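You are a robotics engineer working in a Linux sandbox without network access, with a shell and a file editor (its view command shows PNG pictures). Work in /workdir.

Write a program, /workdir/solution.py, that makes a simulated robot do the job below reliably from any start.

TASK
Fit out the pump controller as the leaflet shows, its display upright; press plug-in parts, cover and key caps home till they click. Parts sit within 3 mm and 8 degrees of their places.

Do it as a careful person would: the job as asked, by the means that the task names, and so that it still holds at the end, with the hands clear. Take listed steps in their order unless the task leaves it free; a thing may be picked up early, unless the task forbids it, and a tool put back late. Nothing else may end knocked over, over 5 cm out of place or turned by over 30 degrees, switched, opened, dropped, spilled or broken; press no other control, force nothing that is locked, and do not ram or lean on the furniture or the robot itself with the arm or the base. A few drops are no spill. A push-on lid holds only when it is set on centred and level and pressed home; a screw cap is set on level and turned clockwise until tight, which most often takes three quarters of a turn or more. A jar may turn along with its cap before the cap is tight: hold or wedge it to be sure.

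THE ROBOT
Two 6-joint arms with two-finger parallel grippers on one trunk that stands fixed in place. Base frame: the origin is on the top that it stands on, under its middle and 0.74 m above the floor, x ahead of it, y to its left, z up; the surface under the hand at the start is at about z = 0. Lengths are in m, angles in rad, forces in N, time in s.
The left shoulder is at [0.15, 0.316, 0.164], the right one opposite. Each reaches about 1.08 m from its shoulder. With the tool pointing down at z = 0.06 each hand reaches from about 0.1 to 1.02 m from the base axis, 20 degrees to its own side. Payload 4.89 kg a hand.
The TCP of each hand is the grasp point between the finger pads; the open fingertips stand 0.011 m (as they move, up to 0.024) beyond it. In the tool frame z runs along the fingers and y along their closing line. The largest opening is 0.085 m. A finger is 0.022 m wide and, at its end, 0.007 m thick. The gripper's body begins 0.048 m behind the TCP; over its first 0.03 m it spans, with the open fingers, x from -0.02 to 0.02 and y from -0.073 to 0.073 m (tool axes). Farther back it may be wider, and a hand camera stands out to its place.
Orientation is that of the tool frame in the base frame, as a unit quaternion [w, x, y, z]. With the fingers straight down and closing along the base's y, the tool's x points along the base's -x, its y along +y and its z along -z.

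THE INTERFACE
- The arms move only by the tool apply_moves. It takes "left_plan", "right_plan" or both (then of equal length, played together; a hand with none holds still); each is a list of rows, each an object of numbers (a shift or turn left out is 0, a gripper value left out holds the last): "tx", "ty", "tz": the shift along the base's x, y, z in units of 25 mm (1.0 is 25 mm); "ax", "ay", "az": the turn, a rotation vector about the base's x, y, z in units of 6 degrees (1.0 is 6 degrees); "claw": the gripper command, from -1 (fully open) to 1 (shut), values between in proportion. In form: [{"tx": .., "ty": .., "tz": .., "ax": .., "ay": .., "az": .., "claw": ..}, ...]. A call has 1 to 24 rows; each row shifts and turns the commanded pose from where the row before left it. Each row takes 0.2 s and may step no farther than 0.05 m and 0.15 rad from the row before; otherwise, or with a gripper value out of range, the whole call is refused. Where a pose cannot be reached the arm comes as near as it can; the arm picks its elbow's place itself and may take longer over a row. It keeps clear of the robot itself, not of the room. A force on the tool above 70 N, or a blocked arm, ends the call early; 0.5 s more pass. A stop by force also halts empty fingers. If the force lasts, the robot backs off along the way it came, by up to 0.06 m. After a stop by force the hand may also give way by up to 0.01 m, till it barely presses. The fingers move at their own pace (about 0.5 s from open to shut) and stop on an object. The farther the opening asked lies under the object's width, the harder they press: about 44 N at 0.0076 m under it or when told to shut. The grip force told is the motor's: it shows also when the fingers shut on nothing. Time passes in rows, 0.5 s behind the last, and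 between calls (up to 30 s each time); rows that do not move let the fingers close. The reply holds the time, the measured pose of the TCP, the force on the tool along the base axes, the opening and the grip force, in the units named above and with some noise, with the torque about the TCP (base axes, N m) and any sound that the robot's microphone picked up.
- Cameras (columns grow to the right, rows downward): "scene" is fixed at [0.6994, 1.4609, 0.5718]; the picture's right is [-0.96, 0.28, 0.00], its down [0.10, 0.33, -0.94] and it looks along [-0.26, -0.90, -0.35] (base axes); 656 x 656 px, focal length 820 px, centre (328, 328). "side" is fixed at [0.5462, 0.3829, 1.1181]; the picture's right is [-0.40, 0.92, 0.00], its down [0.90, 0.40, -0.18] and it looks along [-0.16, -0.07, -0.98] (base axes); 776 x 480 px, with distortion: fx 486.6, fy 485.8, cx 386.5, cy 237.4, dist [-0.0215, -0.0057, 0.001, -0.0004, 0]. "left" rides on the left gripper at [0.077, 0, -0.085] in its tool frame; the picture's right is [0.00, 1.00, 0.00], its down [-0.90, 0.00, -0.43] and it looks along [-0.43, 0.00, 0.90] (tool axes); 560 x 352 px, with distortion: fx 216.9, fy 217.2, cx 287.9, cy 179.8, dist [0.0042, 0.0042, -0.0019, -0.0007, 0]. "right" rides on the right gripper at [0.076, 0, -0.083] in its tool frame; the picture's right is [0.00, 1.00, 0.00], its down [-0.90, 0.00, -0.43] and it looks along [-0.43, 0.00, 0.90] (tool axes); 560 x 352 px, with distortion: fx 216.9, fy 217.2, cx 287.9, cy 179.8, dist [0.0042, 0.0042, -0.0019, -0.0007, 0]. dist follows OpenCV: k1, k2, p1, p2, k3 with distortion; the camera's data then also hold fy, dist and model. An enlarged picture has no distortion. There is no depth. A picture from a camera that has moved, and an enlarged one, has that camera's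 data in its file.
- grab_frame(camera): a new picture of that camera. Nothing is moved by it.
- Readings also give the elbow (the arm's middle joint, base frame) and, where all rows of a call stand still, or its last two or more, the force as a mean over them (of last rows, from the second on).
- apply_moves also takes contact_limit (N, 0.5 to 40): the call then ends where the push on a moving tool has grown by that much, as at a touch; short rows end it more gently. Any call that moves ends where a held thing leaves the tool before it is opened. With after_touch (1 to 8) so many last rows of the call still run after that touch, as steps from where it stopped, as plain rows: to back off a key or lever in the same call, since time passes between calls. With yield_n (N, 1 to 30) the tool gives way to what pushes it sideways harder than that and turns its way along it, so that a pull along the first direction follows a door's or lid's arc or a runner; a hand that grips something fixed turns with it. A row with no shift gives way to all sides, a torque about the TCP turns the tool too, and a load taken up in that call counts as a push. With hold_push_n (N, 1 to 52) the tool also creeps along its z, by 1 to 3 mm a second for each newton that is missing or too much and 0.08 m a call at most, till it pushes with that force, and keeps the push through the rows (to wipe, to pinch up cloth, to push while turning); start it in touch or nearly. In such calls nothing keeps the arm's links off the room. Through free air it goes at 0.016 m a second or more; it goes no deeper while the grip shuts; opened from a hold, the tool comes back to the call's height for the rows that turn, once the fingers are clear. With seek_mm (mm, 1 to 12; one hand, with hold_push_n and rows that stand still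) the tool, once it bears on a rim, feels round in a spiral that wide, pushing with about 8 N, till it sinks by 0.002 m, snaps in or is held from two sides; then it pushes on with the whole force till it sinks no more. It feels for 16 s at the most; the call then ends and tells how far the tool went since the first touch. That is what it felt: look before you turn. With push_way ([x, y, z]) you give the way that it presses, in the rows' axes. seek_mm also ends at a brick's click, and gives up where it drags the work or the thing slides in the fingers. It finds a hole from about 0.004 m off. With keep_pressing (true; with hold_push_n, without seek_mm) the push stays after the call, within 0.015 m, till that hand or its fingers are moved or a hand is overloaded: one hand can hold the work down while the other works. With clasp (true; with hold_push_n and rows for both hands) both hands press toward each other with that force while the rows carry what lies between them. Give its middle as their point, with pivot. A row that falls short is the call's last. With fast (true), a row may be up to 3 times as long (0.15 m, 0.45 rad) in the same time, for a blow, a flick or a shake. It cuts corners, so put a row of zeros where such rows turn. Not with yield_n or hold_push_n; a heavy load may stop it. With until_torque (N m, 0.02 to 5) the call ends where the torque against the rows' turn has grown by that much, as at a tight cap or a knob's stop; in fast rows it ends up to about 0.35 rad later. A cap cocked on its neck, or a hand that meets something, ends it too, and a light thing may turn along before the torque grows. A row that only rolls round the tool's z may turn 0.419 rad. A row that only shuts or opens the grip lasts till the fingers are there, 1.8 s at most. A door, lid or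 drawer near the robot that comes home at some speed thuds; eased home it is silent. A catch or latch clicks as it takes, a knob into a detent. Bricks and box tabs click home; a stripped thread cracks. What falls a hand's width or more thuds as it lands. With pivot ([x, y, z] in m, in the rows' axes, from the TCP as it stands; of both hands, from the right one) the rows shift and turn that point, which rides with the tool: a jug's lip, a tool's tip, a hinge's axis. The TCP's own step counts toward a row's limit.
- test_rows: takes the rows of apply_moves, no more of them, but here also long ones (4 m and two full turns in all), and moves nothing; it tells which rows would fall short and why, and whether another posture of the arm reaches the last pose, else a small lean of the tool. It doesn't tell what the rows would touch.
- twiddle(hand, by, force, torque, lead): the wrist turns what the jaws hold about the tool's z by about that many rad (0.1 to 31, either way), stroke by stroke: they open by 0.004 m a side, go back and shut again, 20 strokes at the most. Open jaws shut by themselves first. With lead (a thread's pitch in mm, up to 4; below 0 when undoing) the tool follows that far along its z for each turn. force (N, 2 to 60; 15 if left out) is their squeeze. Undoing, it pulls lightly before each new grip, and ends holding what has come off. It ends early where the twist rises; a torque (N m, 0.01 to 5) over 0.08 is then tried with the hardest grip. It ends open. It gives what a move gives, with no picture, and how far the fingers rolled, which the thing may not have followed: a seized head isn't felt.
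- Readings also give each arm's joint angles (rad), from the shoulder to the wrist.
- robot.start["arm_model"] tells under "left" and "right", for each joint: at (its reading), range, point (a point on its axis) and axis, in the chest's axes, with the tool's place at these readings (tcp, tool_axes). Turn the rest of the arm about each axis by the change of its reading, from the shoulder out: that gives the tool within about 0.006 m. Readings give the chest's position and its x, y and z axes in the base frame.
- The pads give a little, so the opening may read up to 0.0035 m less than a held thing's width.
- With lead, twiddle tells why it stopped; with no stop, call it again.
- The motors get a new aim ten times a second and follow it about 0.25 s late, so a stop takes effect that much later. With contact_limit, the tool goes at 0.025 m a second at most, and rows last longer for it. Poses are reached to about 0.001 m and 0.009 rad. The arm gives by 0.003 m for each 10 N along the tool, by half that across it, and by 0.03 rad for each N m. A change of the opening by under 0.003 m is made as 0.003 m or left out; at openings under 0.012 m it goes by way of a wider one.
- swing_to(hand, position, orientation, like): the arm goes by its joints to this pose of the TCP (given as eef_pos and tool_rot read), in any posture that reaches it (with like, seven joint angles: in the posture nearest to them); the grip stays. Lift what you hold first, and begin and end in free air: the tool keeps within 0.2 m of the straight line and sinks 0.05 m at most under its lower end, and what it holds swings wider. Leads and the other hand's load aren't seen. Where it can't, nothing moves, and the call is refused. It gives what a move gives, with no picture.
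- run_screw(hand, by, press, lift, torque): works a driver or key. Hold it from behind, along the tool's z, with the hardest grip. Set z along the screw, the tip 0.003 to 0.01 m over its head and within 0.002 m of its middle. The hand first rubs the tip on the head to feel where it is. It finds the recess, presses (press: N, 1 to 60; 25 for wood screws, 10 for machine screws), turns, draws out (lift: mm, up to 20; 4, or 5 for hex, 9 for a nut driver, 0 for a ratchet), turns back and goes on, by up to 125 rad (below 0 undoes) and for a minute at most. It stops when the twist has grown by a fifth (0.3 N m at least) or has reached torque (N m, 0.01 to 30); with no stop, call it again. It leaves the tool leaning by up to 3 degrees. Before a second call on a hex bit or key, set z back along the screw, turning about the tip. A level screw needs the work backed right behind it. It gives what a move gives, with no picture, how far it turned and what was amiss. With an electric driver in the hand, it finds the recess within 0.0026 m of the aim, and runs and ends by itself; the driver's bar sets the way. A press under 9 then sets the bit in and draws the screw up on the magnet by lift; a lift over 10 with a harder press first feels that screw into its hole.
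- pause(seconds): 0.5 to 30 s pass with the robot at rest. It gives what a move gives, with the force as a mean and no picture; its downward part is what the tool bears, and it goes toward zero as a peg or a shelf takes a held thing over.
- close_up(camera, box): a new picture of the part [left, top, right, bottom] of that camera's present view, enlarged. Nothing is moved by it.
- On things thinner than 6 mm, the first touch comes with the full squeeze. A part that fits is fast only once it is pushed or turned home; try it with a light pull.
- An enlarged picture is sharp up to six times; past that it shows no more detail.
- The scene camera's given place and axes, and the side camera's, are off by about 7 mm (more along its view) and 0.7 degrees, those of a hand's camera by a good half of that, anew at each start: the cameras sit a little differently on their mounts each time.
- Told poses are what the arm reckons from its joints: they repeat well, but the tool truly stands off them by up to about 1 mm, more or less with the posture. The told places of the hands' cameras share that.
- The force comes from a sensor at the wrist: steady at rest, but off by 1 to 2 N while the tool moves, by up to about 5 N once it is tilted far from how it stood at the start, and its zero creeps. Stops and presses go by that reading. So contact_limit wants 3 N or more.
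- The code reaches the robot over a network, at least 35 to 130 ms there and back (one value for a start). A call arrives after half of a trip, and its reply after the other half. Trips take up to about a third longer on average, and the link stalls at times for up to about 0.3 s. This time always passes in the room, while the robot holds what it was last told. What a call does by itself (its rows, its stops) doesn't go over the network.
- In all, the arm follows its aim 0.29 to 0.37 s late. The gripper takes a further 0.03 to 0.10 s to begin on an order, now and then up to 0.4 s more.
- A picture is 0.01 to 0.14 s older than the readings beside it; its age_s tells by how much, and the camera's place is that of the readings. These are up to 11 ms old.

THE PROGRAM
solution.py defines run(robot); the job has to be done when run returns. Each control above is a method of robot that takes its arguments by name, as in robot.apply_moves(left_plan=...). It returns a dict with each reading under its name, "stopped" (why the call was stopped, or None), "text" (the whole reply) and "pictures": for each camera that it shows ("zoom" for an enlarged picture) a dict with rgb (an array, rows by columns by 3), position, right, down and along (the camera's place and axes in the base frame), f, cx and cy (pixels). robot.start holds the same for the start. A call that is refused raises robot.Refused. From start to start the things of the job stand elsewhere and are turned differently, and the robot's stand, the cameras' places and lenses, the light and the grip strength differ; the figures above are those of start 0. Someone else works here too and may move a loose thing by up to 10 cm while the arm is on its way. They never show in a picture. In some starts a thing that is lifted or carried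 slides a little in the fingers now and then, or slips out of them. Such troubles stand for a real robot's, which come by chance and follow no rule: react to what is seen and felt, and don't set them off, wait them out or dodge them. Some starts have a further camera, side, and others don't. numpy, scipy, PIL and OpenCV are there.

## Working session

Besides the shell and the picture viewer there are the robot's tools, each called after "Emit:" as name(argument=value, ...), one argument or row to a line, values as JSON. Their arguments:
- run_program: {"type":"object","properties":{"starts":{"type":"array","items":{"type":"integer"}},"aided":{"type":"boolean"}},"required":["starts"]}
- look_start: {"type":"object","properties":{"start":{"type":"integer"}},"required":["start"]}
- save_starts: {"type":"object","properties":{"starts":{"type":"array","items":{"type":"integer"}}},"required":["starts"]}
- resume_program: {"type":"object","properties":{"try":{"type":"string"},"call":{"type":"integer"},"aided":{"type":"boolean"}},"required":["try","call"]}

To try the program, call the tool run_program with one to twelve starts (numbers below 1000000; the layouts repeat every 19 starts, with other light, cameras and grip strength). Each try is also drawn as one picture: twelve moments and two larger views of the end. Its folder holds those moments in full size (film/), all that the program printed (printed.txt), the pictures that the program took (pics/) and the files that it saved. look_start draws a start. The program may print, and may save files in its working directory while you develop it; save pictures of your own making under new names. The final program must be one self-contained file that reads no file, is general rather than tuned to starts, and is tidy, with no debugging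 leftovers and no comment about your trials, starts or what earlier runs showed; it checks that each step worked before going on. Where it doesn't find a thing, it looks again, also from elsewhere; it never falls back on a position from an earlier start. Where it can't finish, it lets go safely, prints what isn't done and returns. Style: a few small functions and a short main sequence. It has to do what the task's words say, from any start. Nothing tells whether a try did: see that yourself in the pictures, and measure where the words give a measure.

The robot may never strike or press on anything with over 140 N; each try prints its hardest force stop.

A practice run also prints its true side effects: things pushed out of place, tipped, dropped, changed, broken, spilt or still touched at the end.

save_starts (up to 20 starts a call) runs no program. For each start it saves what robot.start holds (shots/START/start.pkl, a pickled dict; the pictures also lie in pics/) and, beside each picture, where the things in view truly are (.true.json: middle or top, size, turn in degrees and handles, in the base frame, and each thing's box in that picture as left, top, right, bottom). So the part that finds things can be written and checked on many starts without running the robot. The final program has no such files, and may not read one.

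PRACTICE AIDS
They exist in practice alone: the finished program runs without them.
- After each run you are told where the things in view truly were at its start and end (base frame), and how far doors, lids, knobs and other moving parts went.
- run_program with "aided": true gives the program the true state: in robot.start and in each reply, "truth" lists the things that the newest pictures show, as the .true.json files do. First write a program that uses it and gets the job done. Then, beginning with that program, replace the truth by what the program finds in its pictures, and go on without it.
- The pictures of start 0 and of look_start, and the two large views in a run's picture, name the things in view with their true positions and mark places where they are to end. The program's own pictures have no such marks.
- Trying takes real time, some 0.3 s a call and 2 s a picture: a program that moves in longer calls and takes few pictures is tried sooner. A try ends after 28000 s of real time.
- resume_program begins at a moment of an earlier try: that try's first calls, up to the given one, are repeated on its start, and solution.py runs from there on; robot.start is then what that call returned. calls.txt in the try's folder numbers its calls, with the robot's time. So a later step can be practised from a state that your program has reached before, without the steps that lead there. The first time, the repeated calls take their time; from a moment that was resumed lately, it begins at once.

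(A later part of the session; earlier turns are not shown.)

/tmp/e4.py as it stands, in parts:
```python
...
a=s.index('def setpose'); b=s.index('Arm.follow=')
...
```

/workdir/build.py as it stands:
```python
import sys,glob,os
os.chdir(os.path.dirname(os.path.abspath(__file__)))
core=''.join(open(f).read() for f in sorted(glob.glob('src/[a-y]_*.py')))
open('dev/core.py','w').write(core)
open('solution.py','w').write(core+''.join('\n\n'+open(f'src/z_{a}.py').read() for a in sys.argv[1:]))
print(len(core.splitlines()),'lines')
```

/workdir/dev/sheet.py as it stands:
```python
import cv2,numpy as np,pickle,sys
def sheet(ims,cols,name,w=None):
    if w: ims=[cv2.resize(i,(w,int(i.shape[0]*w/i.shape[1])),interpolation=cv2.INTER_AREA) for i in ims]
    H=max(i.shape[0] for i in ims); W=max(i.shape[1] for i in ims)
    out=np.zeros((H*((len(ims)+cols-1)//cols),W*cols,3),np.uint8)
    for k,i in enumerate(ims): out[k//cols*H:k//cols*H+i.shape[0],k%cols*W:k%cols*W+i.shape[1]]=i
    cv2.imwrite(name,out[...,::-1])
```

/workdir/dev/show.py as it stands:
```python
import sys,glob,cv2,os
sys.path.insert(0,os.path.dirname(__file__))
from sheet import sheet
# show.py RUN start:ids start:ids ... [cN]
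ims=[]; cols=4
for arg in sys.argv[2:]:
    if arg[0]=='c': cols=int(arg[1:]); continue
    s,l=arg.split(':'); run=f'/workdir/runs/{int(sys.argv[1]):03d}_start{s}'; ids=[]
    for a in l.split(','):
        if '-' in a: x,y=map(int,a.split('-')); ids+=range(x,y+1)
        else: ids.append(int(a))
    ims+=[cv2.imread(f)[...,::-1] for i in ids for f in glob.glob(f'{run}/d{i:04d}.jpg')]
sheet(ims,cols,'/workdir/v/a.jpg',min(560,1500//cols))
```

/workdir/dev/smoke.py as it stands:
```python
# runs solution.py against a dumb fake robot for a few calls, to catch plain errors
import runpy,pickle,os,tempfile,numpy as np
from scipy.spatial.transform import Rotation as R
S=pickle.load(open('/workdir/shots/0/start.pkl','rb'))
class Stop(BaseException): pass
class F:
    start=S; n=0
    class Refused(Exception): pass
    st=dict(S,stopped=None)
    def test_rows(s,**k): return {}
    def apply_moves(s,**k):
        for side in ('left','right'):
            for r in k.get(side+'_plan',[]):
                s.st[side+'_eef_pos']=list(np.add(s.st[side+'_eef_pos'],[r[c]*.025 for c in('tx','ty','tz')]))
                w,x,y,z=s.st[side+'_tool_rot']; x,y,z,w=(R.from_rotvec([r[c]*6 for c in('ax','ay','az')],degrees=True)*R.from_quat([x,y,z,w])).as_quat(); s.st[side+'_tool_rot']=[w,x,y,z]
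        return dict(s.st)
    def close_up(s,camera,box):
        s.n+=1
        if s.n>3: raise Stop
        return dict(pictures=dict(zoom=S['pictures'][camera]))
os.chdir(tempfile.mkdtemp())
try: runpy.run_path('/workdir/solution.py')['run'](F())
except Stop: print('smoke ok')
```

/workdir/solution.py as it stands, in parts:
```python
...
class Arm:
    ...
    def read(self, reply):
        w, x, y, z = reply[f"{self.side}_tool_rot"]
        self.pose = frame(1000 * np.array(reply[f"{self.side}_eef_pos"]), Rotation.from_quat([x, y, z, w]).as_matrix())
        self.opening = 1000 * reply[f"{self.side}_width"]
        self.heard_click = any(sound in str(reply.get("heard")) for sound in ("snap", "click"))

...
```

Emit:
run_program(
  starts=[302,300,303],
)

```text
start 302: the program ran to its end; ended at 307 s after 207 calls; force stops 0; side effects: none; picture: runs/039_start302/film.png
truly, at the start (base frame, m): white capacitor middle [0.229, 0.284, 0.028], turned -139.0 degrees; green terminal plug middle [0.615, 0.532, 0.007], turned -86.0 degrees; orange terminal plug middle [0.612, 0.272, 0.007], turned -73.0 degrees; grey terminal plug middle [0.358, 0.466, 0.007], turned -173.0 degrees; black relay middle [0.397, 0.504, 0.007], turned -70.0 degrees; purple flow module middle [0.556, 0.198, 0.006], turned -6.0 degrees; blue relay middle [0.502, 0.114, 0.007], turned 107.0 degrees; red fuse middle [0.248, 0.235, 0.006], turned -30.0 degrees; yellow fuse middle [0.671, 0.302, 0.006], turned -33.0 degrees; display module middle [0.379, 0.381, 0.017], turned -172.0 degrees; controller cover middle [0.38, -0.055, 0.027], turned 51.0 degrees; red key cap middle [0.23, 0.377, 0.006], turned 27.0 degrees; yellow key cap middle [0.332, 0.297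, 0.006], turned 38.0 degrees; white key cap middle [0.437, 0.112, 0.006], turned -86.0 degrees; black key cap middle [0.079, 0.269, 0.006], turned 19.0 degrees; black parts holder middle [0.566, 0.389, 0.007], turned -135.0 degrees
truly, at the end (base frame, m): white capacitor middle [0.229, 0.284, 0.028], turned -139.0 degrees; green terminal plug middle [0.615, 0.532, 0.007], turned -86.0 degrees; orange terminal plug middle [0.612, 0.272, 0.007], turned -73.0 degrees; grey terminal plug middle [0.358, 0.466, 0.007], turned -173.0 degrees; black relay middle [0.531, 0.396, 0.021], turned 46.0 degrees; purple flow module middle [0.556, 0.198, 0.006], turned -6.0 degrees; blue relay middle [0.502, 0.114, 0.007], turned 107.0 degrees; red fuse middle [0.248, 0.235, 0.006], turned -30.0 degrees; yellow fuse middle [0.671, 0.302, 0.006], turned -33.0 degrees; display module middle [0.379, 0.381, 0.017], turned -172.0 degrees; controller cover middle [0.38, -0.055, 0.027], turned 51.0 degrees; red key cap middle [0.23, 0.377, 0.006], turned 27.0 degrees; yellow key cap middle [0.332, 0.297, 0.006], turned 38.0 degrees; white key cap middle [0.437, 0.112, 0.006], turned -86.0 degrees; black key cap middle [0.079, 0.269, 0.006], turned 19.0 degrees; black parts holder middle [0.566, 0.389, 0.007], turned -135.0 degrees
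  black relay it does not lie as expected
black relay on black holder None found after 52 moved False
end 307.1 207 70

start 300: the program ran to its end; ended at 552 s after 365 calls; force stops 0; side effects: none; picture: runs/039_start300/film.png
truly, at the start (base frame, m): white capacitor middle [0.23, 0.23, 0.028], turned 175.0 degrees; green terminal plug middle [0.407, 0.543, 0.007], turned -52.0 degrees; orange terminal plug middle [0.515, 0.315, 0.007], turned 22.0 degrees; grey terminal plug middle [0.618, 0.254, 0.007], turned 53.0 degrees; black relay middle [0.666, 0.508, 0.007], turned -96.0 degrees; purple flow module middle [0.293, 0.342, 0.006], turned 5.0 degrees; blue relay middle [0.722, 0.447, 0.007], turned -149.0 degrees; red fuse middle [0.659, 0.303, 0.006], turned 41.0 degrees; yellow fuse middle [0.232, 0.36, 0.006], turned -69.0 degrees; display module middle [0.516, 0.151, 0.017], turned 85.0 degrees; controller cover middle [0.338, -0.123, 0.027], turned -18.0 degrees; red key cap middle [0.152, 0.171, 0.006], turned -137.0 degrees; yellow key cap middle [0.412, 0.045, 0.006], turned -34.0 degrees; white key cap middle [0.251, 0.294, 0.006], turned -53.0 degrees; black key cap middle [0.182, -0.032, 0.006], turned 140.0 degrees; black parts holder middle [0.566, 0.389, 0.007], turned -135.0 degrees
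truly, at the end (base frame, m): white capacitor middle [0.23, 0.23, 0.028], turned 175.0 degrees; green terminal plug middle [0.407, 0.543, 0.007], turned -52.0 degrees; orange terminal plug middle [0.515, 0.315, 0.007], turned 22.0 degrees; grey terminal plug middle [0.618, 0.254, 0.007], turned 53.0 degrees; black relay middle [0.405, 0.449, 0.017], turned -60.0 degrees; purple flow module middle [0.293, 0.342, 0.006], turned 5.0 degrees; blue relay middle [0.722, 0.447, 0.007], turned -149.0 degrees; red fuse middle [0.659, 0.303, 0.006], turned 41.0 degrees; yellow fuse middle [0.232, 0.36, 0.006], turned -69.0 degrees; display module middle [0.516, 0.151, 0.017], turned 85.0 degrees; controller cover middle [0.338, -0.123, 0.027], turned -18.0 degrees; red key cap middle [0.152, 0.171, 0.006], turned -137.0 degrees; yellow key cap middle [0.412, 0.045, 0.006], turned -34.0 degrees; white key cap middle [0.332, 0.024, 0.013], turned 20.0 degrees; black key cap middle [0.182, -0.032, 0.006], turned 140.0 degrees; black parts holder middle [0.566, 0.389, 0.007], turned -135.0 degrees
black relay on black holder [567. 339.  21.] found after 32 moved True
white key cap on cover [312. -80.  38.] found after 74 moved True
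black relay on black holder [544. 439.  30.] found after 33 moved True
end 551.9 365 169

start 303: the program ran to its end; ended at 549 s after 331 calls; force stops 0; side effects: none; picture: runs/039_start303/film.png
truly, at the start (base frame, m): white capacitor middle [0.383, 0.062, 0.028], turned 148.0 degrees; green terminal plug middle [0.556, 0.234, 0.007], turned -54.0 degrees; orange terminal plug middle [0.246, 0.305, 0.007], turned 61.0 degrees; grey terminal plug middle [0.544, 0.154, 0.007], turned -39.0 degrees; black relay middle [0.671, 0.5, 0.007], turned -173.0 degrees; purple flow module middle [0.738, 0.33, 0.006], turned -108.0 degrees; blue relay middle [0.618, 0.279, 0.007], turned -118.0 degrees; red fuse middle [0.417, 0.44, 0.006], turned -43.0 degrees; yellow fuse middle [0.705, 0.422, 0.006], turned 162.0 degrees; display module middle [0.43, 0.09, 0.017], turned 148.0 degrees; controller cover middle [0.339, -0.134, 0.027], turned -77.0 degrees; red key cap middle [0.085, 0.056, 0.006], turned 128.0 degrees; yellow key cap middle [0.173, 0.219, 0.006], turned 126.0 degrees; white key cap middle [0.131, 0.131, 0.006], turned 41.0 degrees; black key cap middle [0.283, 0.25, 0.006], turned 55.0 degrees; controller leaflet middle [0.679, 0.075, 0.133], turned -132.0 degrees
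truly, at the end (base frame, m): white capacitor middle [0.383, 0.062, 0.028], turned 148.0 degrees; green terminal plug middle [0.556, 0.234, 0.007], turned -54.0 degrees; orange terminal plug middle [0.246, 0.305, 0.007], turned 61.0 degrees; grey terminal plug middle [0.544, 0.154, 0.007], turned -39.0 degrees; black relay middle [0.458, 0.534, 0.017], turned -60.0 degrees; purple flow module middle [0.738, 0.33, 0.006], turned -108.0 degrees; blue relay middle [0.618, 0.279, 0.007], turned -118.0 degrees; red fuse middle [0.417, 0.44, 0.006], turned -43.0 degrees; yellow fuse middle [0.705, 0.422, 0.006], turned 162.0 degrees; display module middle [0.43, 0.09, 0.017], turned 148.0 degrees; controller cover middle [0.339, -0.134, 0.027], turned -77.0 degrees; red key cap middle [0.085, 0.056, 0.006], turned 128.0 degrees; yellow key cap middle [0.173, 0.219, 0.006], turned 126.0 degrees; white key cap middle [0.49, 0.129, 0.013], turned 9.0 degrees; black key cap middle [0.283, 0.25, 0.006], turned 55.0 degrees; black parts holder middle [0.566, 0.389, 0.007], turned -135.0 degrees
black relay on black holder [509. 386.  20.] found after 28 moved True
white key cap on cover [311. -81.  38.] found after 71 moved True
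black relay on black holder [603. 406.  30.] found after 41 moved True
end 548.9 331 151
```

```bash
cd /workdir && tail -8 runs/039_start302/log.txt | cut -c1-220; grep -B3 -A1 "does not lie" runs/038_start306/log.txt | head -8 | cut -c1-220; N=$(ls runs/039_start302/d*.jpg | tail -1 | sed 's/.*d0*//;s/.jpg//'); python3 dev/show.py 39 302:$((N-3))-$N c2
```

```text
[252|175] TESTDROP black relay black holder [588. 361.  14.]
[264|184] locate black relay left False ['#56', '#57'] [0.02, 0.12] (550.6,377.3,72.6) +x off=0.3 yaw=-100.6 moved [0.0, 0.0, 0.0] [0.0, 0.0, 0.0]
[271|187] wide #58 left (547.4,361.3,300.5) -z off=0.3 yaw=143.2
[271|188] identify #59 no [('black relay', 0.43)] (997.4,513.7,14.8) +y off=0.3 yaw=-166.8 2.5s
[271|190] identify #60 OK [('black relay', 0.97)] (591.0,376.1,17.6) +x off=3.2 yaw=-101.6 2.3s
[284|197] locate black relay left True ['#61', '#62'] [0.89, 0.88] (589.7,376.9,20.8) +x off=1.4 yaw=-100.9 moved [-1.8, 1.4, 6.0] [5.6, -0.5, 0.7]
[304|205] MISHAP in take it does not lie as expected
[304|205] take black relay left #63 a=0.03 seen [0.3, -1.1, -0.0] [0.0, 0.0, -0.1] width 41.3/29/41 tool (580.8,324.6,79.3) -z off=35.1 yaw=-101.8 held None
[251|182] identify #58 no [('black relay', 0.46)] (563.9,407.1,-0.4) +z off=4.6 yaw=-33.0 1.9s
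[251|184] identify #59 OK [('black relay', 0.94)] (308.5,-96.5,18.9) -x off=0.7 yaw=-13.3 1.8s
[264|191] locate black relay right True ['#60', '#61'] [0.99, 0.99] (308.3,-96.2,20.7) -x off=1.4 yaw=-13.4 moved [-0.5, 0.4, 2.5] [0.7, -1.7, -0.2]
[274|198] MISHAP in take it does not lie as expected
[274|198] take black relay right #62 a=0.07 seen [0.5, 0.9, -0.0] [-0.0, 0.0, 0.4] width 41.1/29/41 tool (374.4,-113.3,64.2) +x off=34.8 yaw=165.5 held None
```

View /workdir/v/a.jpg

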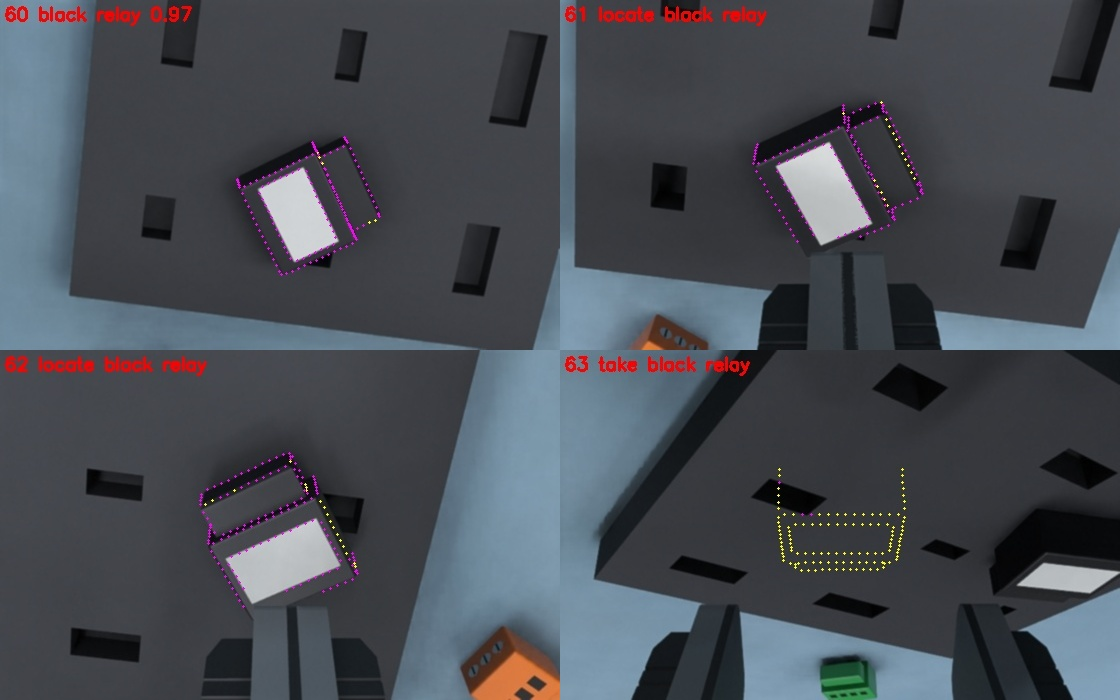

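```bash
cd /workdir && cp -r src src_bak_c9b && python3 build.py && python3 dev/smoke.py; python3 -m pyflakes solution.py 2>&1 | head; grep -nE "open\(|pickle|imwrite|log\(|truth|TODO|debug" solution.py; grep -n "print(" solution.py; python3 - <<'E'
import ast,re
s=open('/workdir/solution.py').read(); t=ast.parse(s)
names=[n.name for n in ast.walk(t) if isinstance(n,(ast.FunctionDef,ast.ClassDef))]+[x.id for n in t.body if isinstance(n,ast.Assign) for a in n.targets for x in ast.walk(a) if isinstance(x,ast.Name)]+[a.asname or a.name for n in t.body if isinstance(n,(ast.Import,ast.ImportFrom)) for a in n.names]
print('unused',[n for n in names if len(re.findall(r'\b'+n+r'\b',s))<2])
print('longest',sorted(((n.end_lineno-n.lineno+1,n.name) for n in ast.walk(t) if isinstance(n,ast.FunctionDef)),reverse=True)[:5])
E
```

```text
1624 lines
smoke ok
python3.13: No module named pyflakes
457:        logs = np.log(self.rgb + 20) - np.log(self.camera.mat + 20)
470:        tint = np.log((rgb[:, [0, 2]] + 20) / (rgb[:, [1]] + 20))
555:            evidence += side * max(facing(view, thing, guess) - 0.3, 0) * (np.log(light / dark) - MARKED)
1601:            print(f"Trouble with the {part.name}: {mishap}.")
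1623:        print(f"Stopped: {trouble}. Not done: {', '.join(part.name for part in bench.parts if not part.is_fitted)}.")
unused ['run']
longest [(22, 'locate'), (19, 'match_edges'), (18, 'close_views'), (17, 'swing'), (17, 'side_grips')]
```

```bash
cd /workdir; wc -l solution.py; cp solution.py /tmp/sol_before.py; python3 build.py && cmp solution.py /tmp/sol_before.py && echo same; python3 dev/smoke.py | tail -5; grep -n "open(\|pickle\|truth\|np.load\|imwrite" solution.py | head
```

```text
1624 solution.py
1624 lines
same
smoke ok
```

Emit:
run_program(
  starts=[400,401,402,403,404,405,406,407,408,409,410,411],
)

```text
start 400: the program ran to its end; ended at 1518 s after 1149 calls; force stops 0; side effects: none; picture: runs/040_start400/film.png
truly, at the start (base frame, m): white capacitor middle [0.246, 0.19, 0.028], turned 132.0 degrees; green terminal plug middle [0.397, 0.367, 0.007], turned 19.0 degrees; orange terminal plug middle [0.556, 0.171, 0.007], turned 130.0 degrees; grey terminal plug middle [0.215, 0.254, 0.007], turned 110.0 degrees; black relay middle [0.592, 0.203, 0.007], turned -7.0 degrees; purple flow module middle [0.495, 0.503, 0.006], turned -34.0 degrees; blue relay middle [0.266, 0.352, 0.007], turned 81.0 degrees; red fuse middle [0.37, 0.452, 0.006], turned -41.0 degrees; yellow fuse middle [0.618, 0.281, 0.006], turned -98.0 degrees; display module middle [0.496, 0.129, 0.017], turned 138.0 degrees; controller cover middle [0.313, -0.109, 0.027], turned -127.0 degrees; red key cap middle [0.155, 0.26, 0.006], turned 146.0 degrees; yellow key cap middle [0.395, 0.072, 0.006], turned -167.0 degrees; white key cap middle [0.174, 0.0, 0.017], turned 94.0 degrees; black key cap middle [0.124, 0.292, 0.006], turned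 -145.0 degrees; controller leaflet middle [0.655, 0.057, 0.133], turned -134.0 degrees
truly, at the end (base frame, m): white capacitor middle [0.406, 0.231, 0.048], turned 151.0 degrees; green terminal plug middle [0.478, 0.255, 0.036], turned 45.0 degrees; orange terminal plug middle [0.454, 0.278, 0.036], turned 45.0 degrees; grey terminal plug middle [0.433, 0.3, 0.036], turned -135.0 degrees; black relay middle [0.453, 0.233, 0.038], turned 46.0 degrees; purple flow module middle [0.431, 0.255, 0.035], turned -135.0 degrees; blue relay middle [0.409, 0.277, 0.035], turned 45.0 degrees; red fuse middle [0.434, 0.202, 0.034], turned 45.0 degrees; yellow fuse middle [0.38, 0.259, 0.034], turned 45.0 degrees; display module middle [0.386, 0.177, 0.038], turned -136.0 degrees; controller cover middle [0.406, 0.23, 0.055], turned -135.0 degrees; red key cap middle [0.367, 0.24, 0.057], turned -105.0 degrees; yellow key cap middle [0.355, 0.227, 0.057], turned -74.0 degrees; white key cap middle [0.342, 0.214, 0.057], turned -176.0 degrees; black key cap middle [0.329, 0.201, 0.057], turned -31.0 degrees; controller housing middle [0.412, 0.236, 0.03], turned -135.0 degrees

start 401: the program ran to its end; ended at 1716 s after 1171 calls; force stops 0; side effects: none; picture: runs/040_start401/film.png
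truly, at the start (base frame, m): white capacitor middle [0.172, -0.304, 0.028], turned -40.0 degrees; green terminal plug middle [0.2, 0.013, 0.007], turned -108.0 degrees; orange terminal plug middle [0.211, -0.159, 0.007], turned -130.0 degrees; grey terminal plug middle [0.54, -0.09, 0.007], turned -55.0 degrees; black relay middle [0.485, -0.194, 0.007], turned -103.0 degrees; purple flow module middle [0.489, -0.373, 0.006], turned 177.0 degrees; blue relay middle [0.375, 0.077, 0.007], turned -1.0 degrees; red fuse middle [0.543, -0.163, 0.006], turned -85.0 degrees; yellow fuse middle [0.211, -0.215, 0.006], turned -57.0 degrees; display module middle [0.504, -0.272, 0.017], turned 134.0 degrees; controller cover middle [0.618, -0.462, 0.027], turned -15.0 degrees; red key cap middle [0.458, -0.41, 0.006], turned -105.0 degrees; yellow key cap middle [0.213, -0.36, 0.006], turned 114.0 degrees; white key cap middle [0.267, -0.318, 0.006], turned -125.0 degrees; black key cap middle [0.249, -0.413, 0.006], turned -167.0 degrees; controller leaflet middle [0.678, -0.133, 0.133], turned -87.0 degrees
truly, at the end (base frame, m): white capacitor middle [0.375, -0.3, 0.048], turned -70.0 degrees; green terminal plug middle [0.408, -0.232, 0.036], turned 90.0 degrees; orange terminal plug middle [0.375, -0.232, 0.036], turned 90.0 degrees; grey terminal plug middle [0.344, -0.232, 0.036], turned -90.0 degrees; black relay middle [0.406, -0.265, 0.038], turned 90.0 degrees; purple flow module middle [0.375, -0.265, 0.035], turned -90.0 degrees; blue relay middle [0.344, -0.265, 0.035], turned 90.0 degrees; red fuse middle [0.414, -0.3, 0.034], turned -90.0 degrees; yellow fuse middle [0.336, -0.298, 0.033], turned -91.0 degrees; display module middle [0.399, -0.352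, 0.038], turned -90.0 degrees; controller cover middle [0.375, -0.3, 0.055], turned -90.0 degrees; red key cap middle [0.341, -0.321, 0.057], turned -33.0 degrees; yellow key cap middle [0.341, -0.339, 0.057], turned -15.0 degrees; white key cap middle [0.341, -0.357, 0.057], turned 32.0 degrees; black key cap middle [0.34, -0.375, 0.057], turned -97.0 degrees; controller housing middle [0.375, -0.293, 0.03], turned -90.0 degrees

start 402: the program ran to its end; ended at 1653 s after 1208 calls; force stops 0; side effects: none; picture: runs/040_start402/film.png
truly, at the start (base frame, m): white capacitor middle [0.055, 0.152, 0.028], turned -162.0 degrees; green terminal plug middle [0.424, 0.458, 0.007], turned -74.0 degrees; orange terminal plug middle [0.457, 0.129, 0.007], turned 134.0 degrees; grey terminal plug middle [0.699, 0.314, 0.007], turned -75.0 degrees; black relay middle [0.284, 0.357, 0.007], turned 158.0 degrees; purple flow module middle [0.582, 0.244, 0.006], turned -144.0 degrees; blue relay middle [0.648, 0.276, 0.007], turned -175.0 degrees; red fuse middle [0.501, 0.105, 0.006], turned -141.0 degrees; yellow fuse middle [0.66, 0.492, 0.006], turned 175.0 degrees; display module middle [0.165, 0.136, 0.018], turned -39.0 degrees; controller cover middle [0.394, -0.127, 0.027], turned 19.0 degrees; red key cap middle [0.244, -0.084, 0.006], turned 89.0 degrees; yellow key cap middle [0.359, 0.298, 0.006], turned 142.0 degrees; white key cap middle [0.266, -0.036, 0.006], turned 71.0 degrees; black key cap middle [0.295, 0.283, 0.006], turned -97.0 degrees; controller housing middle [0.412, 0.235, 0.03], turned -135.0 degrees
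truly, at the end (base frame, m): white capacitor middle [0.407, 0.23, 0.048], turned -117.0 degrees; green terminal plug middle [0.478, 0.255, 0.036], turned 45.0 degrees; orange terminal plug middle [0.455, 0.278, 0.036], turned -135.0 degrees; grey terminal plug middle [0.433, 0.3, 0.036], turned 45.0 degrees; black relay middle [0.454, 0.233, 0.038], turned -135.0 degrees; purple flow module middle [0.432, 0.255, 0.035], turned 45.0 degrees; blue relay middle [0.41, 0.276, 0.035], turned -135.0 degrees; red fuse middle [0.435, 0.202, 0.033], turned 45.0 degrees; yellow fuse middle [0.381, 0.259, 0.033], turned 45.0 degrees; display module middle [0.387, 0.176, 0.038], turned -136.0 degrees; controller cover middle [0.407, 0.23, 0.055], turned -135.0 degrees; red key cap middle [0.368, 0.239, 0.057], turned -32.0 degrees; yellow key cap middle [0.355, 0.226, 0.057], turned -121.0 degrees; white key cap middle [0.342, 0.214, 0.057], turned 23.0 degrees; black key cap middle [0.33, 0.201, 0.057], turned -17.0 degrees; controller housing middle [0.412, 0.235, 0.03], turned -135.0 degrees
Trouble with the blue relay: stopped in row 19 (left hand): the held thing left the tool; the commanded pose is now the measured one.
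Trouble with the display: stopped in row 13 (left hand): the held thing left the tool; the commanded pose is now the measured one.

start 403: the program ran to its end; ended at 1659 s after 1184 calls; force stops 0; side effects: none; picture: runs/040_start403/film.png
truly, at the start (base frame, m): white capacitor middle [0.441, 0.07, 0.028], turned -50.0 degrees; green terminal plug middle [0.682, 0.259, 0.007], turned 52.0 degrees; orange terminal plug middle [0.591, 0.59, 0.007], turned -140.0 degrees; grey terminal plug middle [0.346, 0.374, 0.007], turned 124.0 degrees; black relay middle [0.531, 0.179, 0.007], turned -113.0 degrees; purple flow module middle [0.761, 0.359, 0.006], turned 174.0 degrees; blue relay middle [0.518, 0.098, 0.007], turned 9.0 degrees; red fuse middle [0.403, 0.549, 0.006], turned -2.0 degrees; yellow fuse middle [0.371, 0.42, 0.006], turned 116.0 degrees; display module middle [0.154, 0.254, 0.017], turned -57.0 degrees; controller cover middle [0.352, -0.12, 0.027], turned -124.0 degrees; red key cap middle [0.297, 0.311, 0.006], turned -4.0 degrees; yellow key cap middle [0.396, 0.039, 0.006], turned 15.0 degrees; white key cap middle [0.162, 0.191, 0.006], turned 43.0 degrees; black key cap middle [0.032, 0.175, 0.006], turned 67.0 degrees; controller leaflet middle [0.679, 0.063, 0.133], turned -135.0 degrees
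truly, at the end (base frame, m): white capacitor middle [0.406, 0.23, 0.048], turned -34.0 degrees; green terminal plug middle [0.478, 0.254, 0.036], turned 45.0 degrees; orange terminal plug middle [0.454, 0.278, 0.036], turned -135.0 degrees; grey terminal plug middle [0.432, 0.3, 0.036], turned 45.0 degrees; black relay middle [0.453, 0.232, 0.038], turned 45.0 degrees; purple flow module middle [0.431, 0.254, 0.035], turned 46.0 degrees; blue relay middle [0.409, 0.276, 0.035], turned 45.0 degrees; red fuse middle [0.434, 0.202, 0.034], turned -135.0 degrees; yellow fuse middle [0.38, 0.259, 0.034], turned -135.0 degrees; display module middle [0.387, 0.176, 0.038], turned -135.0 degrees; controller cover middle [0.406, 0.23, 0.055], turned -135.0 degrees; red key cap middle [0.367, 0.239, 0.057], turned -7.0 degrees; yellow key cap middle [0.355, 0.226, 0.057], turned 102.0 degrees; white key cap middle [0.342, 0.213, 0.057], turned 174.0 degrees; black key cap middle [0.329, 0.201, 0.057], turned 167.0 degrees; controller housing middle [0.412, 0.235, 0.03], turned -135.0 degrees

start 404: the program ran to its end; ended at 1860 s after 1334 calls; force stops 0; side effects: none; picture: runs/040_start404/film.png
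truly, at the start (base frame, m): white capacitor middle [0.307, 0.365, 0.028], turned 9.0 degrees; green terminal plug middle [0.561, 0.249, 0.007], turned 119.0 degrees; orange terminal plug middle [0.37, 0.414, 0.007], turned -150.0 degrees; grey terminal plug middle [0.479, 0.477, 0.007], turned 170.0 degrees; black relay middle [0.696, 0.42, 0.007], turned -56.0 degrees; purple flow module middle [0.689, 0.354, 0.006], turned -8.0 degrees; blue relay middle [0.514, 0.143, 0.007], turned 169.0 degrees; red fuse middle [0.574, 0.191, 0.006], turned -3.0 degrees; yellow fuse middle [0.683, 0.287, 0.006], turned -17.0 degrees; display module middle [0.456, -0.083, 0.017], turned 75.0 degrees; controller cover middle [0.297, -0.034, 0.027], turned -135.0 degrees; red key cap middle [0.123, 0.192, 0.006], turned 55.0 degrees; yellow key cap middle [0.455, 0.091, 0.006], turned -177.0 degrees; white key cap middle [0.405, 0.024, 0.006], turned 61.0 degrees; black key cap middle [0.155, 0.164, 0.006], turned 27.0 degrees; controller leaflet middle [0.697, 0.104, 0.133], turned -137.0 degrees
truly, at the end (base frame, m): white capacitor middle [0.407, 0.229, 0.048], turned -27.0 degrees; green terminal plug middle [0.478, 0.255, 0.036], turned -134.0 degrees; orange terminal plug middle [0.454, 0.278, 0.036], turned -134.0 degrees; grey terminal plug middle [0.432, 0.3, 0.036], turned -134.0 degrees; black relay middle [0.453, 0.233, 0.038], turned 45.0 degrees; purple flow module middle [0.431, 0.254, 0.035], turned -134.0 degrees; blue relay middle [0.409, 0.276, 0.035], turned 45.0 degrees; red fuse middle [0.434, 0.202, 0.033], turned 45.0 degrees; yellow fuse middle [0.38, 0.258, 0.033], turned 45.0 degrees; display module middle [0.388, 0.176, 0.038], turned -134.0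 degrees; controller cover middle [0.407, 0.229, 0.055], turned -134.0 degrees; red key cap middle [0.368, 0.238, 0.057], turned 5.0 degrees; yellow key cap middle [0.355, 0.225, 0.057], turned 158.0 degrees; white key cap middle [0.342, 0.212, 0.057], turned -2.0 degrees; black key cap middle [0.33, 0.199, 0.057], turned -60.0 degrees; controller housing middle [0.412, 0.235, 0.03], turned -134.0 degrees
Trouble with the flow module: stopped in row 4 (left hand): the held thing left the tool; the commanded pose is now the measured one.
Trouble with the red fuse: stopped in row 5 (left hand): the held thing left the tool; the commanded pose is now the measured one.
Trouble with the red fuse: stopped in row 2 (left hand): the held thing left the tool; the commanded pose is now the measured one.
Trouble with the yellow key cap: stopped in row 17 (left hand): the held thing left the tool; the commanded pose is now the measured one.

start 405: the program ran to its end; ended at 1560 s after 1141 calls; force stops 0; side effects: none; picture: runs/040_start405/film.png
truly, at the start (base frame, m): white capacitor middle [0.198, 0.219, 0.028], turned -46.0 degrees; green terminal plug middle [0.256, 0.384, 0.007], turned 94.0 degrees; orange terminal plug middle [0.324, 0.342, 0.007], turned 23.0 degrees; grey terminal plug middle [0.342, 0.513, 0.007], turned 98.0 degrees; black relay middle [0.541, 0.148, 0.007], turned -170.0 degrees; purple flow module middle [0.55, 0.545, 0.006], turned 88.0 degrees; blue relay middle [0.406, 0.367, 0.007], turned -113.0 degrees; red fuse middle [0.523, 0.335, 0.006], turned -141.0 degrees; yellow fuse middle [0.714, 0.466, 0.006], turned 150.0 degrees; display module middle [0.422, 0.045, 0.017], turned -172.0 degrees; controller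 cover middle [0.343, -0.045, 0.027], turned -44.0 degrees; red key cap middle [0.122, -0.017, 0.006], turned 70.0 degrees; yellow key cap middle [0.182, 0.317, 0.006], turned 180.0 degrees; white key cap middle [0.278, 0.275, 0.006], turned -35.0 degrees; black key cap middle [0.474, 0.137, 0.006], turned 105.0 degrees; controller leaflet middle [0.714, 0.096, 0.133], turned -135.0 degrees
truly, at the end (base frame, m): white capacitor middle [0.407, 0.23, 0.048], turned -40.0 degrees; green terminal plug middle [0.478, 0.255, 0.036], turned 45.0 degrees; orange terminal plug middle [0.454, 0.279, 0.036], turned 46.0 degrees; grey terminal plug middle [0.432, 0.3, 0.036], turned -134.0 degrees; black relay middle [0.454, 0.233, 0.038], turned 46.0 degrees; purple flow module middle [0.431, 0.255, 0.035], turned 45.0 degrees; blue relay middle [0.409, 0.277, 0.035], turned 45.0 degrees; red fuse middle [0.435, 0.203, 0.034], turned -134.0 degrees; yellow fuse middle [0.381, 0.259, 0.034], turned 45.0 degrees; display module middle [0.388, 0.176, 0.038], turned -134.0 degrees; controller cover middle [0.407, 0.23, 0.055], turned -134.0 degrees; red key cap middle [0.368, 0.239, 0.057], turned 18.0 degrees; yellow key cap middle [0.355, 0.226, 0.057], turned 152.0 degrees; white key cap middle [0.343, 0.213, 0.057], turned 4.0 degrees; black key cap middle [0.33, 0.2, 0.057], turned -133.0 degrees; controller housing middle [0.412, 0.235, 0.03], turned -134.0 degrees
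Trouble with the cover: it does not lie as expected.

start 406: the program ran to its end; ended at 2074 s after 1426 calls; force stops 0; side effects: none; picture: runs/040_start406/film.png
truly, at the start (base frame, m): white capacitor middle [0.399, 0.076, 0.028], turned -162.0 degrees; green terminal plug middle [0.363, 0.429, 0.007], turned -41.0 degrees; orange terminal plug middle [0.702, 0.412, 0.007], turned 47.0 degrees; grey terminal plug middle [0.495, 0.333, 0.007], turned 20.0 degrees; black relay middle [0.552, 0.241, 0.007], turned 8.0 degrees; purple flow module middle [0.396, 0.526, 0.006], turned -147.0 degrees; blue relay middle [0.654, 0.3, 0.007], turned 136.0 degrees; red fuse middle [0.74, 0.443, 0.006], turned -93.0 degrees; yellow fuse middle [0.504, 0.16, 0.006], turned 34.0 degrees; display module middle [0.269, 0.317, 0.017], turned -119.0 degrees; controller cover middle [0.403, -0.105, 0.027], turned 129.0 degrees; red key cap middle [0.181, -0.008, 0.006], turned -58.0 degrees; yellow key cap middle [0.349, 0.052, 0.006], turned 11.0 degrees; white key cap middle [0.257, 0.199, 0.006], turned -80.0 degrees; black key cap middle [0.11, 0.197, 0.006], turned 113.0 degrees; black parts holder middle [0.566, 0.389, 0.007], turned -135.0 degrees
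truly, at the end (base frame, m): white capacitor middle [0.406, 0.23, 0.048], turned -158.0 degrees; green terminal plug middle [0.478, 0.255, 0.036], turned 45.0 degrees; orange terminal plug middle [0.455, 0.278, 0.036], turned 45.0 degrees; grey terminal plug middle [0.433, 0.3, 0.036], turned 45.0 degrees; black relay middle [0.453, 0.233, 0.038], turned 45.0 degrees; purple flow module middle [0.431, 0.255, 0.035], turned -135.0 degrees; blue relay middle [0.409, 0.277, 0.035], turned 45.0 degrees; red fuse middle [0.434, 0.203, 0.034], turned 45.0 degrees; yellow fuse middle [0.38, 0.259, 0.034], turned 45.0 degrees; display module middle [0.386, 0.176, 0.038], turned -136.0 degrees; controller cover middle [0.406, 0.23, 0.055], turned -135.0 degrees; red key cap middle [0.367, 0.239, 0.057], turned -41.0 degrees; yellow key cap middle [0.355, 0.227, 0.057], turned 51.0 degrees; white key cap middle [0.342, 0.214, 0.057], turned -62.0 degrees; black key cap middle [0.329, 0.201, 0.057], turned -128.0 degrees; controller housing middle [0.412, 0.235, 0.03], turned -135.0 degrees
Trouble with the grey plug: stopped in row 10 (left hand): the held thing left the tool; the commanded pose is now the measured one.
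Trouble with the yellow fuse: the arm fell short.
Trouble with the yellow fuse: stopped in row 3 (left hand): the held thing left the tool; the commanded pose is now the measured one.

start 407: the program ran to its end; ended at 1812 s after 1217 calls; force stops 0; side effects: none; picture: runs/040_start407/film.png
truly, at the start (base frame, m): white capacitor middle [0.218, -0.118, 0.028], turned -9.0 degrees; green terminal plug middle [0.537, 0.203, 0.007], turned 125.0 degrees; orange terminal plug middle [0.696, 0.446, 0.007], turned 160.0 degrees; grey terminal plug middle [0.404, 0.546, 0.007], turned 162.0 degrees; black relay middle [0.586, 0.253, 0.007], turned 40.0 degrees; purple flow module middle [0.547, 0.13, 0.006], turned -62.0 degrees; blue relay middle [0.59, 0.489, 0.007], turned -60.0 degrees; red fuse middle [0.647, 0.288, 0.006], turned 61.0 degrees; yellow fuse middle [0.257, 0.299, 0.006], turned -64.0 degrees; display module middle [0.486, 0.158, 0.017], turned -103.0 degrees; controller cover middle [0.364, -0.07, 0.027], turned 129.0 degrees; red key cap middle [0.087, 0.06, 0.006], turned -114.0 degrees; yellow key cap middle [0.451, 0.057, 0.006], turned -35.0 degrees; white key cap middle [0.329, 0.1, 0.006], turned -7.0 degrees; black key cap middle [0.128, -0.029, 0.006], turned 53.0 degrees; controller leaflet middle [0.685, 0.093, 0.133], turned -135.0 degrees
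truly, at the end (base frame, m): white capacitor middle [0.406, 0.231, 0.048], turned 38.0 degrees; green terminal plug middle [0.478, 0.254, 0.036], turned 45.0 degrees; orange terminal plug middle [0.455, 0.278, 0.036], turned 45.0 degrees; grey terminal plug middle [0.433, 0.3, 0.036], turned -136.0 degrees; black relay middle [0.453, 0.233, 0.038], turned 44.0 degrees; purple flow module middle [0.431, 0.255, 0.035], turned 44.0 degrees; blue relay middle [0.41, 0.277, 0.035], turned 45.0 degrees; red fuse middle [0.434, 0.203, 0.034], turned 44.0 degrees; display module middle [0.386, 0.177, 0.038], turned -135.0 degrees; controller cover middle [0.406, 0.23, 0.055], turned -136.0 degrees; red key cap middle [0.368, 0.24, 0.057], turned 15.0 degrees; yellow key cap middle [0.355, 0.227, 0.057], turned 86.0 degrees; white key cap middle [0.342, 0.214, 0.057], turned 17.0 degrees; black key cap middle [0.329, 0.202, 0.057], turned -44.0 degrees; controller housing middle [0.412, 0.235, 0.03], turned -135.0 degrees; grey parts holder middle [0.174, 0.119, 0.007], turned -121.0 degrees
Trouble with the cover: stopped in row 6 (left hand): the held thing left the tool; the commanded pose is now the measured one.

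start 408: the program ran to its end; ended at 1667 s after 1126 calls; force stops 0; side effects: none; picture: runs/040_start408/film.png
truly, at the start (base frame, m): white capacitor middle [0.113, 0.253, 0.028], turned -175.0 degrees; green terminal plug middle [0.35, 0.397, 0.007], turned -112.0 degrees; orange terminal plug middle [0.555, 0.147, 0.007], turned 114.0 degrees; grey terminal plug middle [0.631, 0.495, 0.007], turned -12.0 degrees; black relay middle [0.42, 0.411, 0.007], turned -146.0 degrees; purple flow module middle [0.496, 0.564, 0.006], turned 44.0 degrees; blue relay middle [0.477, 0.461, 0.007], turned -80.0 degrees; red fuse middle [0.697, 0.478, 0.006], turned -74.0 degrees; yellow fuse middle [0.601, 0.175, 0.006], turned -110.0 degrees; display module middle [0.122, 0.169, 0.017], turned 175.0 degrees; controller cover middle [0.393, -0.126, 0.027], turned 131.0 degrees; red key cap middle [0.568, 0.252, 0.006], turned -38.0 degrees; yellow key cap middle [0.316, 0.303, 0.006], turned -19.0 degrees; white key cap middle [0.28, 0.192, 0.006], turned -173.0 degrees; black key cap middle [0.143, -0.103, 0.006], turned 41.0 degrees; controller housing middle [0.412, 0.235, 0.03], turned -135.0 degrees
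truly, at the end (base frame, m): white capacitor middle [0.406, 0.229, 0.048], turned -116.0 degrees; green terminal plug middle [0.478, 0.254, 0.036], turned -135.0 degrees; orange terminal plug middle [0.454, 0.278, 0.036], turned 45.0 degrees; grey terminal plug middle [0.432, 0.3, 0.036], turned 45.0 degrees; black relay middle [0.453, 0.232, 0.038], turned -135.0 degrees; purple flow module middle [0.431, 0.254, 0.035], turned -135.0 degrees; blue relay middle [0.409, 0.276, 0.035], turned -135.0 degrees; red fuse middle [0.434, 0.202, 0.034], turned 45.0 degrees; yellow fuse middle [0.38, 0.259, 0.034], turned -135.0 degrees; display module middle [0.387, 0.176, 0.038], turned -136.0 degrees; controller cover middle [0.406, 0.229, 0.055], turned -135.0 degrees; red key cap middle [0.367, 0.239, 0.057], turned -71.0 degrees; yellow key cap middle [0.355, 0.226, 0.057], turned 57.0 degrees; white key cap middle [0.342, 0.213, 0.057], turned 58.0 degrees; black key cap middle [0.329, 0.2, 0.057], turned -26.0 degrees; controller housing middle [0.412, 0.235, 0.03], turned -135.0 degrees

start 409: the program ran to its end; ended at 1675 s after 1196 calls; force stops 0; side effects: none; picture: runs/040_start409/film.png
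truly, at the start (base frame, m): white capacitor middle [0.277, 0.323, 0.028], turned 60.0 degrees; green terminal plug middle [0.641, 0.281, 0.007], turned 146.0 degrees; orange terminal plug middle [0.427, 0.409, 0.007], turned 109.0 degrees; grey terminal plug middle [0.476, 0.347, 0.007], turned -32.0 degrees; black relay middle [0.703, 0.339, 0.007], turned 75.0 degrees; purple flow module middle [0.483, 0.588, 0.006], turned -102.0 degrees; blue relay middle [0.736, 0.396, 0.007], turned -40.0 degrees; red fuse middle [0.5, 0.166, 0.006], turned 24.0 degrees; yellow fuse middle [0.69, 0.459, 0.006], turned 85.0 degrees; display module middle [0.33, 0.283, 0.017], turned 32.0 degrees; controller cover middle [0.31, -0.082, 0.027], turned -37.0 degrees; red key cap middle [0.324, 0.065, 0.006], turned -80.0 degrees; yellow key cap middle [0.388, 0.371, 0.006], turned -119.0 degrees; white key cap middle [0.121, 0.12, 0.006], turned -14.0 degrees; black key cap middle [0.42, 0.072, 0.006], turned -61.0 degrees; controller housing middle [0.412, 0.235, 0.03], turned -135.0 degrees
truly, at the end (base frame, m): white capacitor middle [0.407, 0.23, 0.048], turned 38.0 degrees; green terminal plug middle [0.478, 0.255, 0.036], turned -134.0 degrees; orange terminal plug middle [0.454, 0.279, 0.036], turned 45.0 degrees; grey terminal plug middle [0.432, 0.3, 0.036], turned -134.0 degrees; black relay middle [0.453, 0.233, 0.038], turned 46.0 degrees; purple flow module middle [0.431, 0.255, 0.035], turned -134.0 degrees; blue relay middle [0.409, 0.277, 0.035], turned 46.0 degrees; red fuse middle [0.434, 0.203, 0.034], turned -134.0 degrees; yellow fuse middle [0.38, 0.259, 0.033], turned 45.0 degrees; display module middle [0.387, 0.177, 0.038], turned -135.0 degrees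; controller cover middle [0.406, 0.23, 0.055], turned -135.0 degrees; red key cap middle [0.368, 0.239, 0.057], turned -12.0 degrees; yellow key cap middle [0.355, 0.226, 0.057], turned 15.0 degrees; white key cap middle [0.342, 0.214, 0.057], turned -11.0 degrees; black key cap middle [0.33, 0.201, 0.057], turned -88.0 degrees; controller housing middle [0.412, 0.236, 0.03], turned -135.0 degrees

start 410: the program ran to its end; ended at 1524 s after 1143 calls; force stops 0; side effects: none; picture: runs/040_start410/film.png
truly, at the start (base frame, m): white capacitor middle [0.242, 0.237, 0.028], turned 112.0 degrees; green terminal plug middle [0.535, 0.553, 0.007], turned 38.0 degrees; orange terminal plug middle [0.377, 0.364, 0.007], turned -122.0 degrees; grey terminal plug middle [0.443, 0.075, 0.007], turned -40.0 degrees; black relay middle [0.714, 0.374, 0.007], turned -76.0 degrees; purple flow module middle [0.58, 0.235, 0.006], turned -107.0 degrees; blue relay middle [0.57, 0.179, 0.007], turned 66.0 degrees; red fuse middle [0.595, 0.546, 0.006], turned 59.0 degrees; yellow fuse middle [0.467, 0.434, 0.006], turned 78.0 degrees; display module middle [0.475, 0.116, 0.017], turned 113.0 degrees; controller cover middle [0.353, -0.08, 0.027], turned 128.0 degrees; red key cap middle [0.125, 0.169, 0.006], turned -101.0 degrees; yellow key cap middle [0.341, 0.072, 0.006], turned -27.0 degrees; white key cap middle [0.151, 0.264, 0.006], turned 24.0 degrees; black key cap middle [0.388, 0.041, 0.006], turned -132.0 degrees; controller leaflet middle [0.685, 0.093, 0.133], turned -135.0 degrees
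truly, at the end (base frame, m): white capacitor middle [0.407, 0.23, 0.048], turned 112.0 degrees; green terminal plug middle [0.478, 0.255, 0.036], turned -134.0 degrees; orange terminal plug middle [0.454, 0.278, 0.036], turned 46.0 degrees; grey terminal plug middle [0.432, 0.3, 0.036], turned 45.0 degrees; black relay middle [0.453, 0.233, 0.038], turned 46.0 degrees; purple flow module middle [0.431, 0.255, 0.035], turned 46.0 degrees; blue relay middle [0.409, 0.276, 0.035], turned 46.0 degrees; red fuse middle [0.435, 0.202, 0.034], turned -133.0 degrees; yellow fuse middle [0.38, 0.258, 0.034], turned 46.0 degrees; display module middle [0.387, 0.175, 0.038], turned -135.0 degrees; controller cover middle [0.407, 0.23, 0.055], turned -134.0 degrees; red key cap middle [0.368, 0.238, 0.057], turned -46.0 degrees; yellow key cap middle [0.355, 0.225, 0.057], turned 16.0 degrees; white key cap middle [0.343, 0.212, 0.057], turned 86.0 degrees; black key cap middle [0.33, 0.199, 0.057], turned -60.0 degrees; controller housing middle [0.412, 0.235, 0.03], turned -134.0 degrees
Trouble with the blue relay: it did not come down on the mat.

start 411: the program ran to its end; ended at 1698 s after 1178 calls; force stops 0; side effects: none; picture: runs/040_start411/film.png
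truly, at the start (base frame, m): white capacitor middle [0.388, 0.065, 0.028], turned -145.0 degrees; green terminal plug middle [0.307, 0.376, 0.007], turned -117.0 degrees; orange terminal plug middle [0.486, 0.126, 0.007], turned 79.0 degrees; grey terminal plug middle [0.428, 0.013, 0.007], turned 8.0 degrees; black relay middle [0.235, 0.342, 0.007], turned -138.0 degrees; purple flow module middle [0.311, 0.477, 0.006], turned -38.0 degrees; blue relay middle [0.598, 0.205, 0.007], turned -22.0 degrees; red fuse middle [0.469, 0.552, 0.006], turned -143.0 degrees; yellow fuse middle [0.242, 0.245, 0.006], turned 2.0 degrees; display module middle [0.531, 0.18, 0.017], turned -134.0 degrees; controller cover middle [0.295, -0.06, 0.027], turned 39.0 degrees; red key cap middle [0.45, 0.078, 0.006], turned 67.0 degrees; yellow key cap middle [0.311, 0.304, 0.006], turned 10.0 degrees; white key cap middle [0.128, 0.024, 0.006], turned 142.0 degrees; black key cap middle [0.134, -0.036, 0.006], turned 90.0 degrees; controller leaflet middle [0.65, 0.036, 0.133], turned -134.0 degrees
truly, at the end (base frame, m): white capacitor middle [0.407, 0.23, 0.048], turned -122.0 degrees; green terminal plug middle [0.479, 0.255, 0.036], turned 46.0 degrees; orange terminal plug middle [0.455, 0.278, 0.036], turned 45.0 degrees; grey terminal plug middle [0.433, 0.3, 0.036], turned 45.0 degrees; black relay middle [0.454, 0.233, 0.038], turned -135.0 degrees; purple flow module middle [0.432, 0.255, 0.035], turned 45.0 degrees; blue relay middle [0.41, 0.277, 0.035], turned 45.0 degrees; red fuse middle [0.435, 0.202, 0.033], turned 46.0 degrees; yellow fuse middle [0.381, 0.259, 0.034], turned 45.0 degrees; display module middle [0.388, 0.176, 0.038], turned -135.0 degrees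; controller cover middle [0.407, 0.23, 0.055], turned -135.0 degrees; red key cap middle [0.368, 0.239, 0.057], turned -92.0 degrees; yellow key cap middle [0.356, 0.226, 0.057], turned -49.0 degrees; white key cap middle [0.343, 0.213, 0.057], turned -34.0 degrees; black key cap middle [0.33, 0.2, 0.057], turned -27.0 degrees; controller housing middle [0.412, 0.235, 0.03], turned -135.0 degrees
Trouble with the red fuse: it does not lie as expected.
Trouble with the red fuse: stopped in row 1 (left hand): the held thing left the tool; the commanded pose is now the measured one.
Trouble with the red fuse: stopped in row 4 (left hand): the held thing left the tool; the commanded pose is now the measured one.
```

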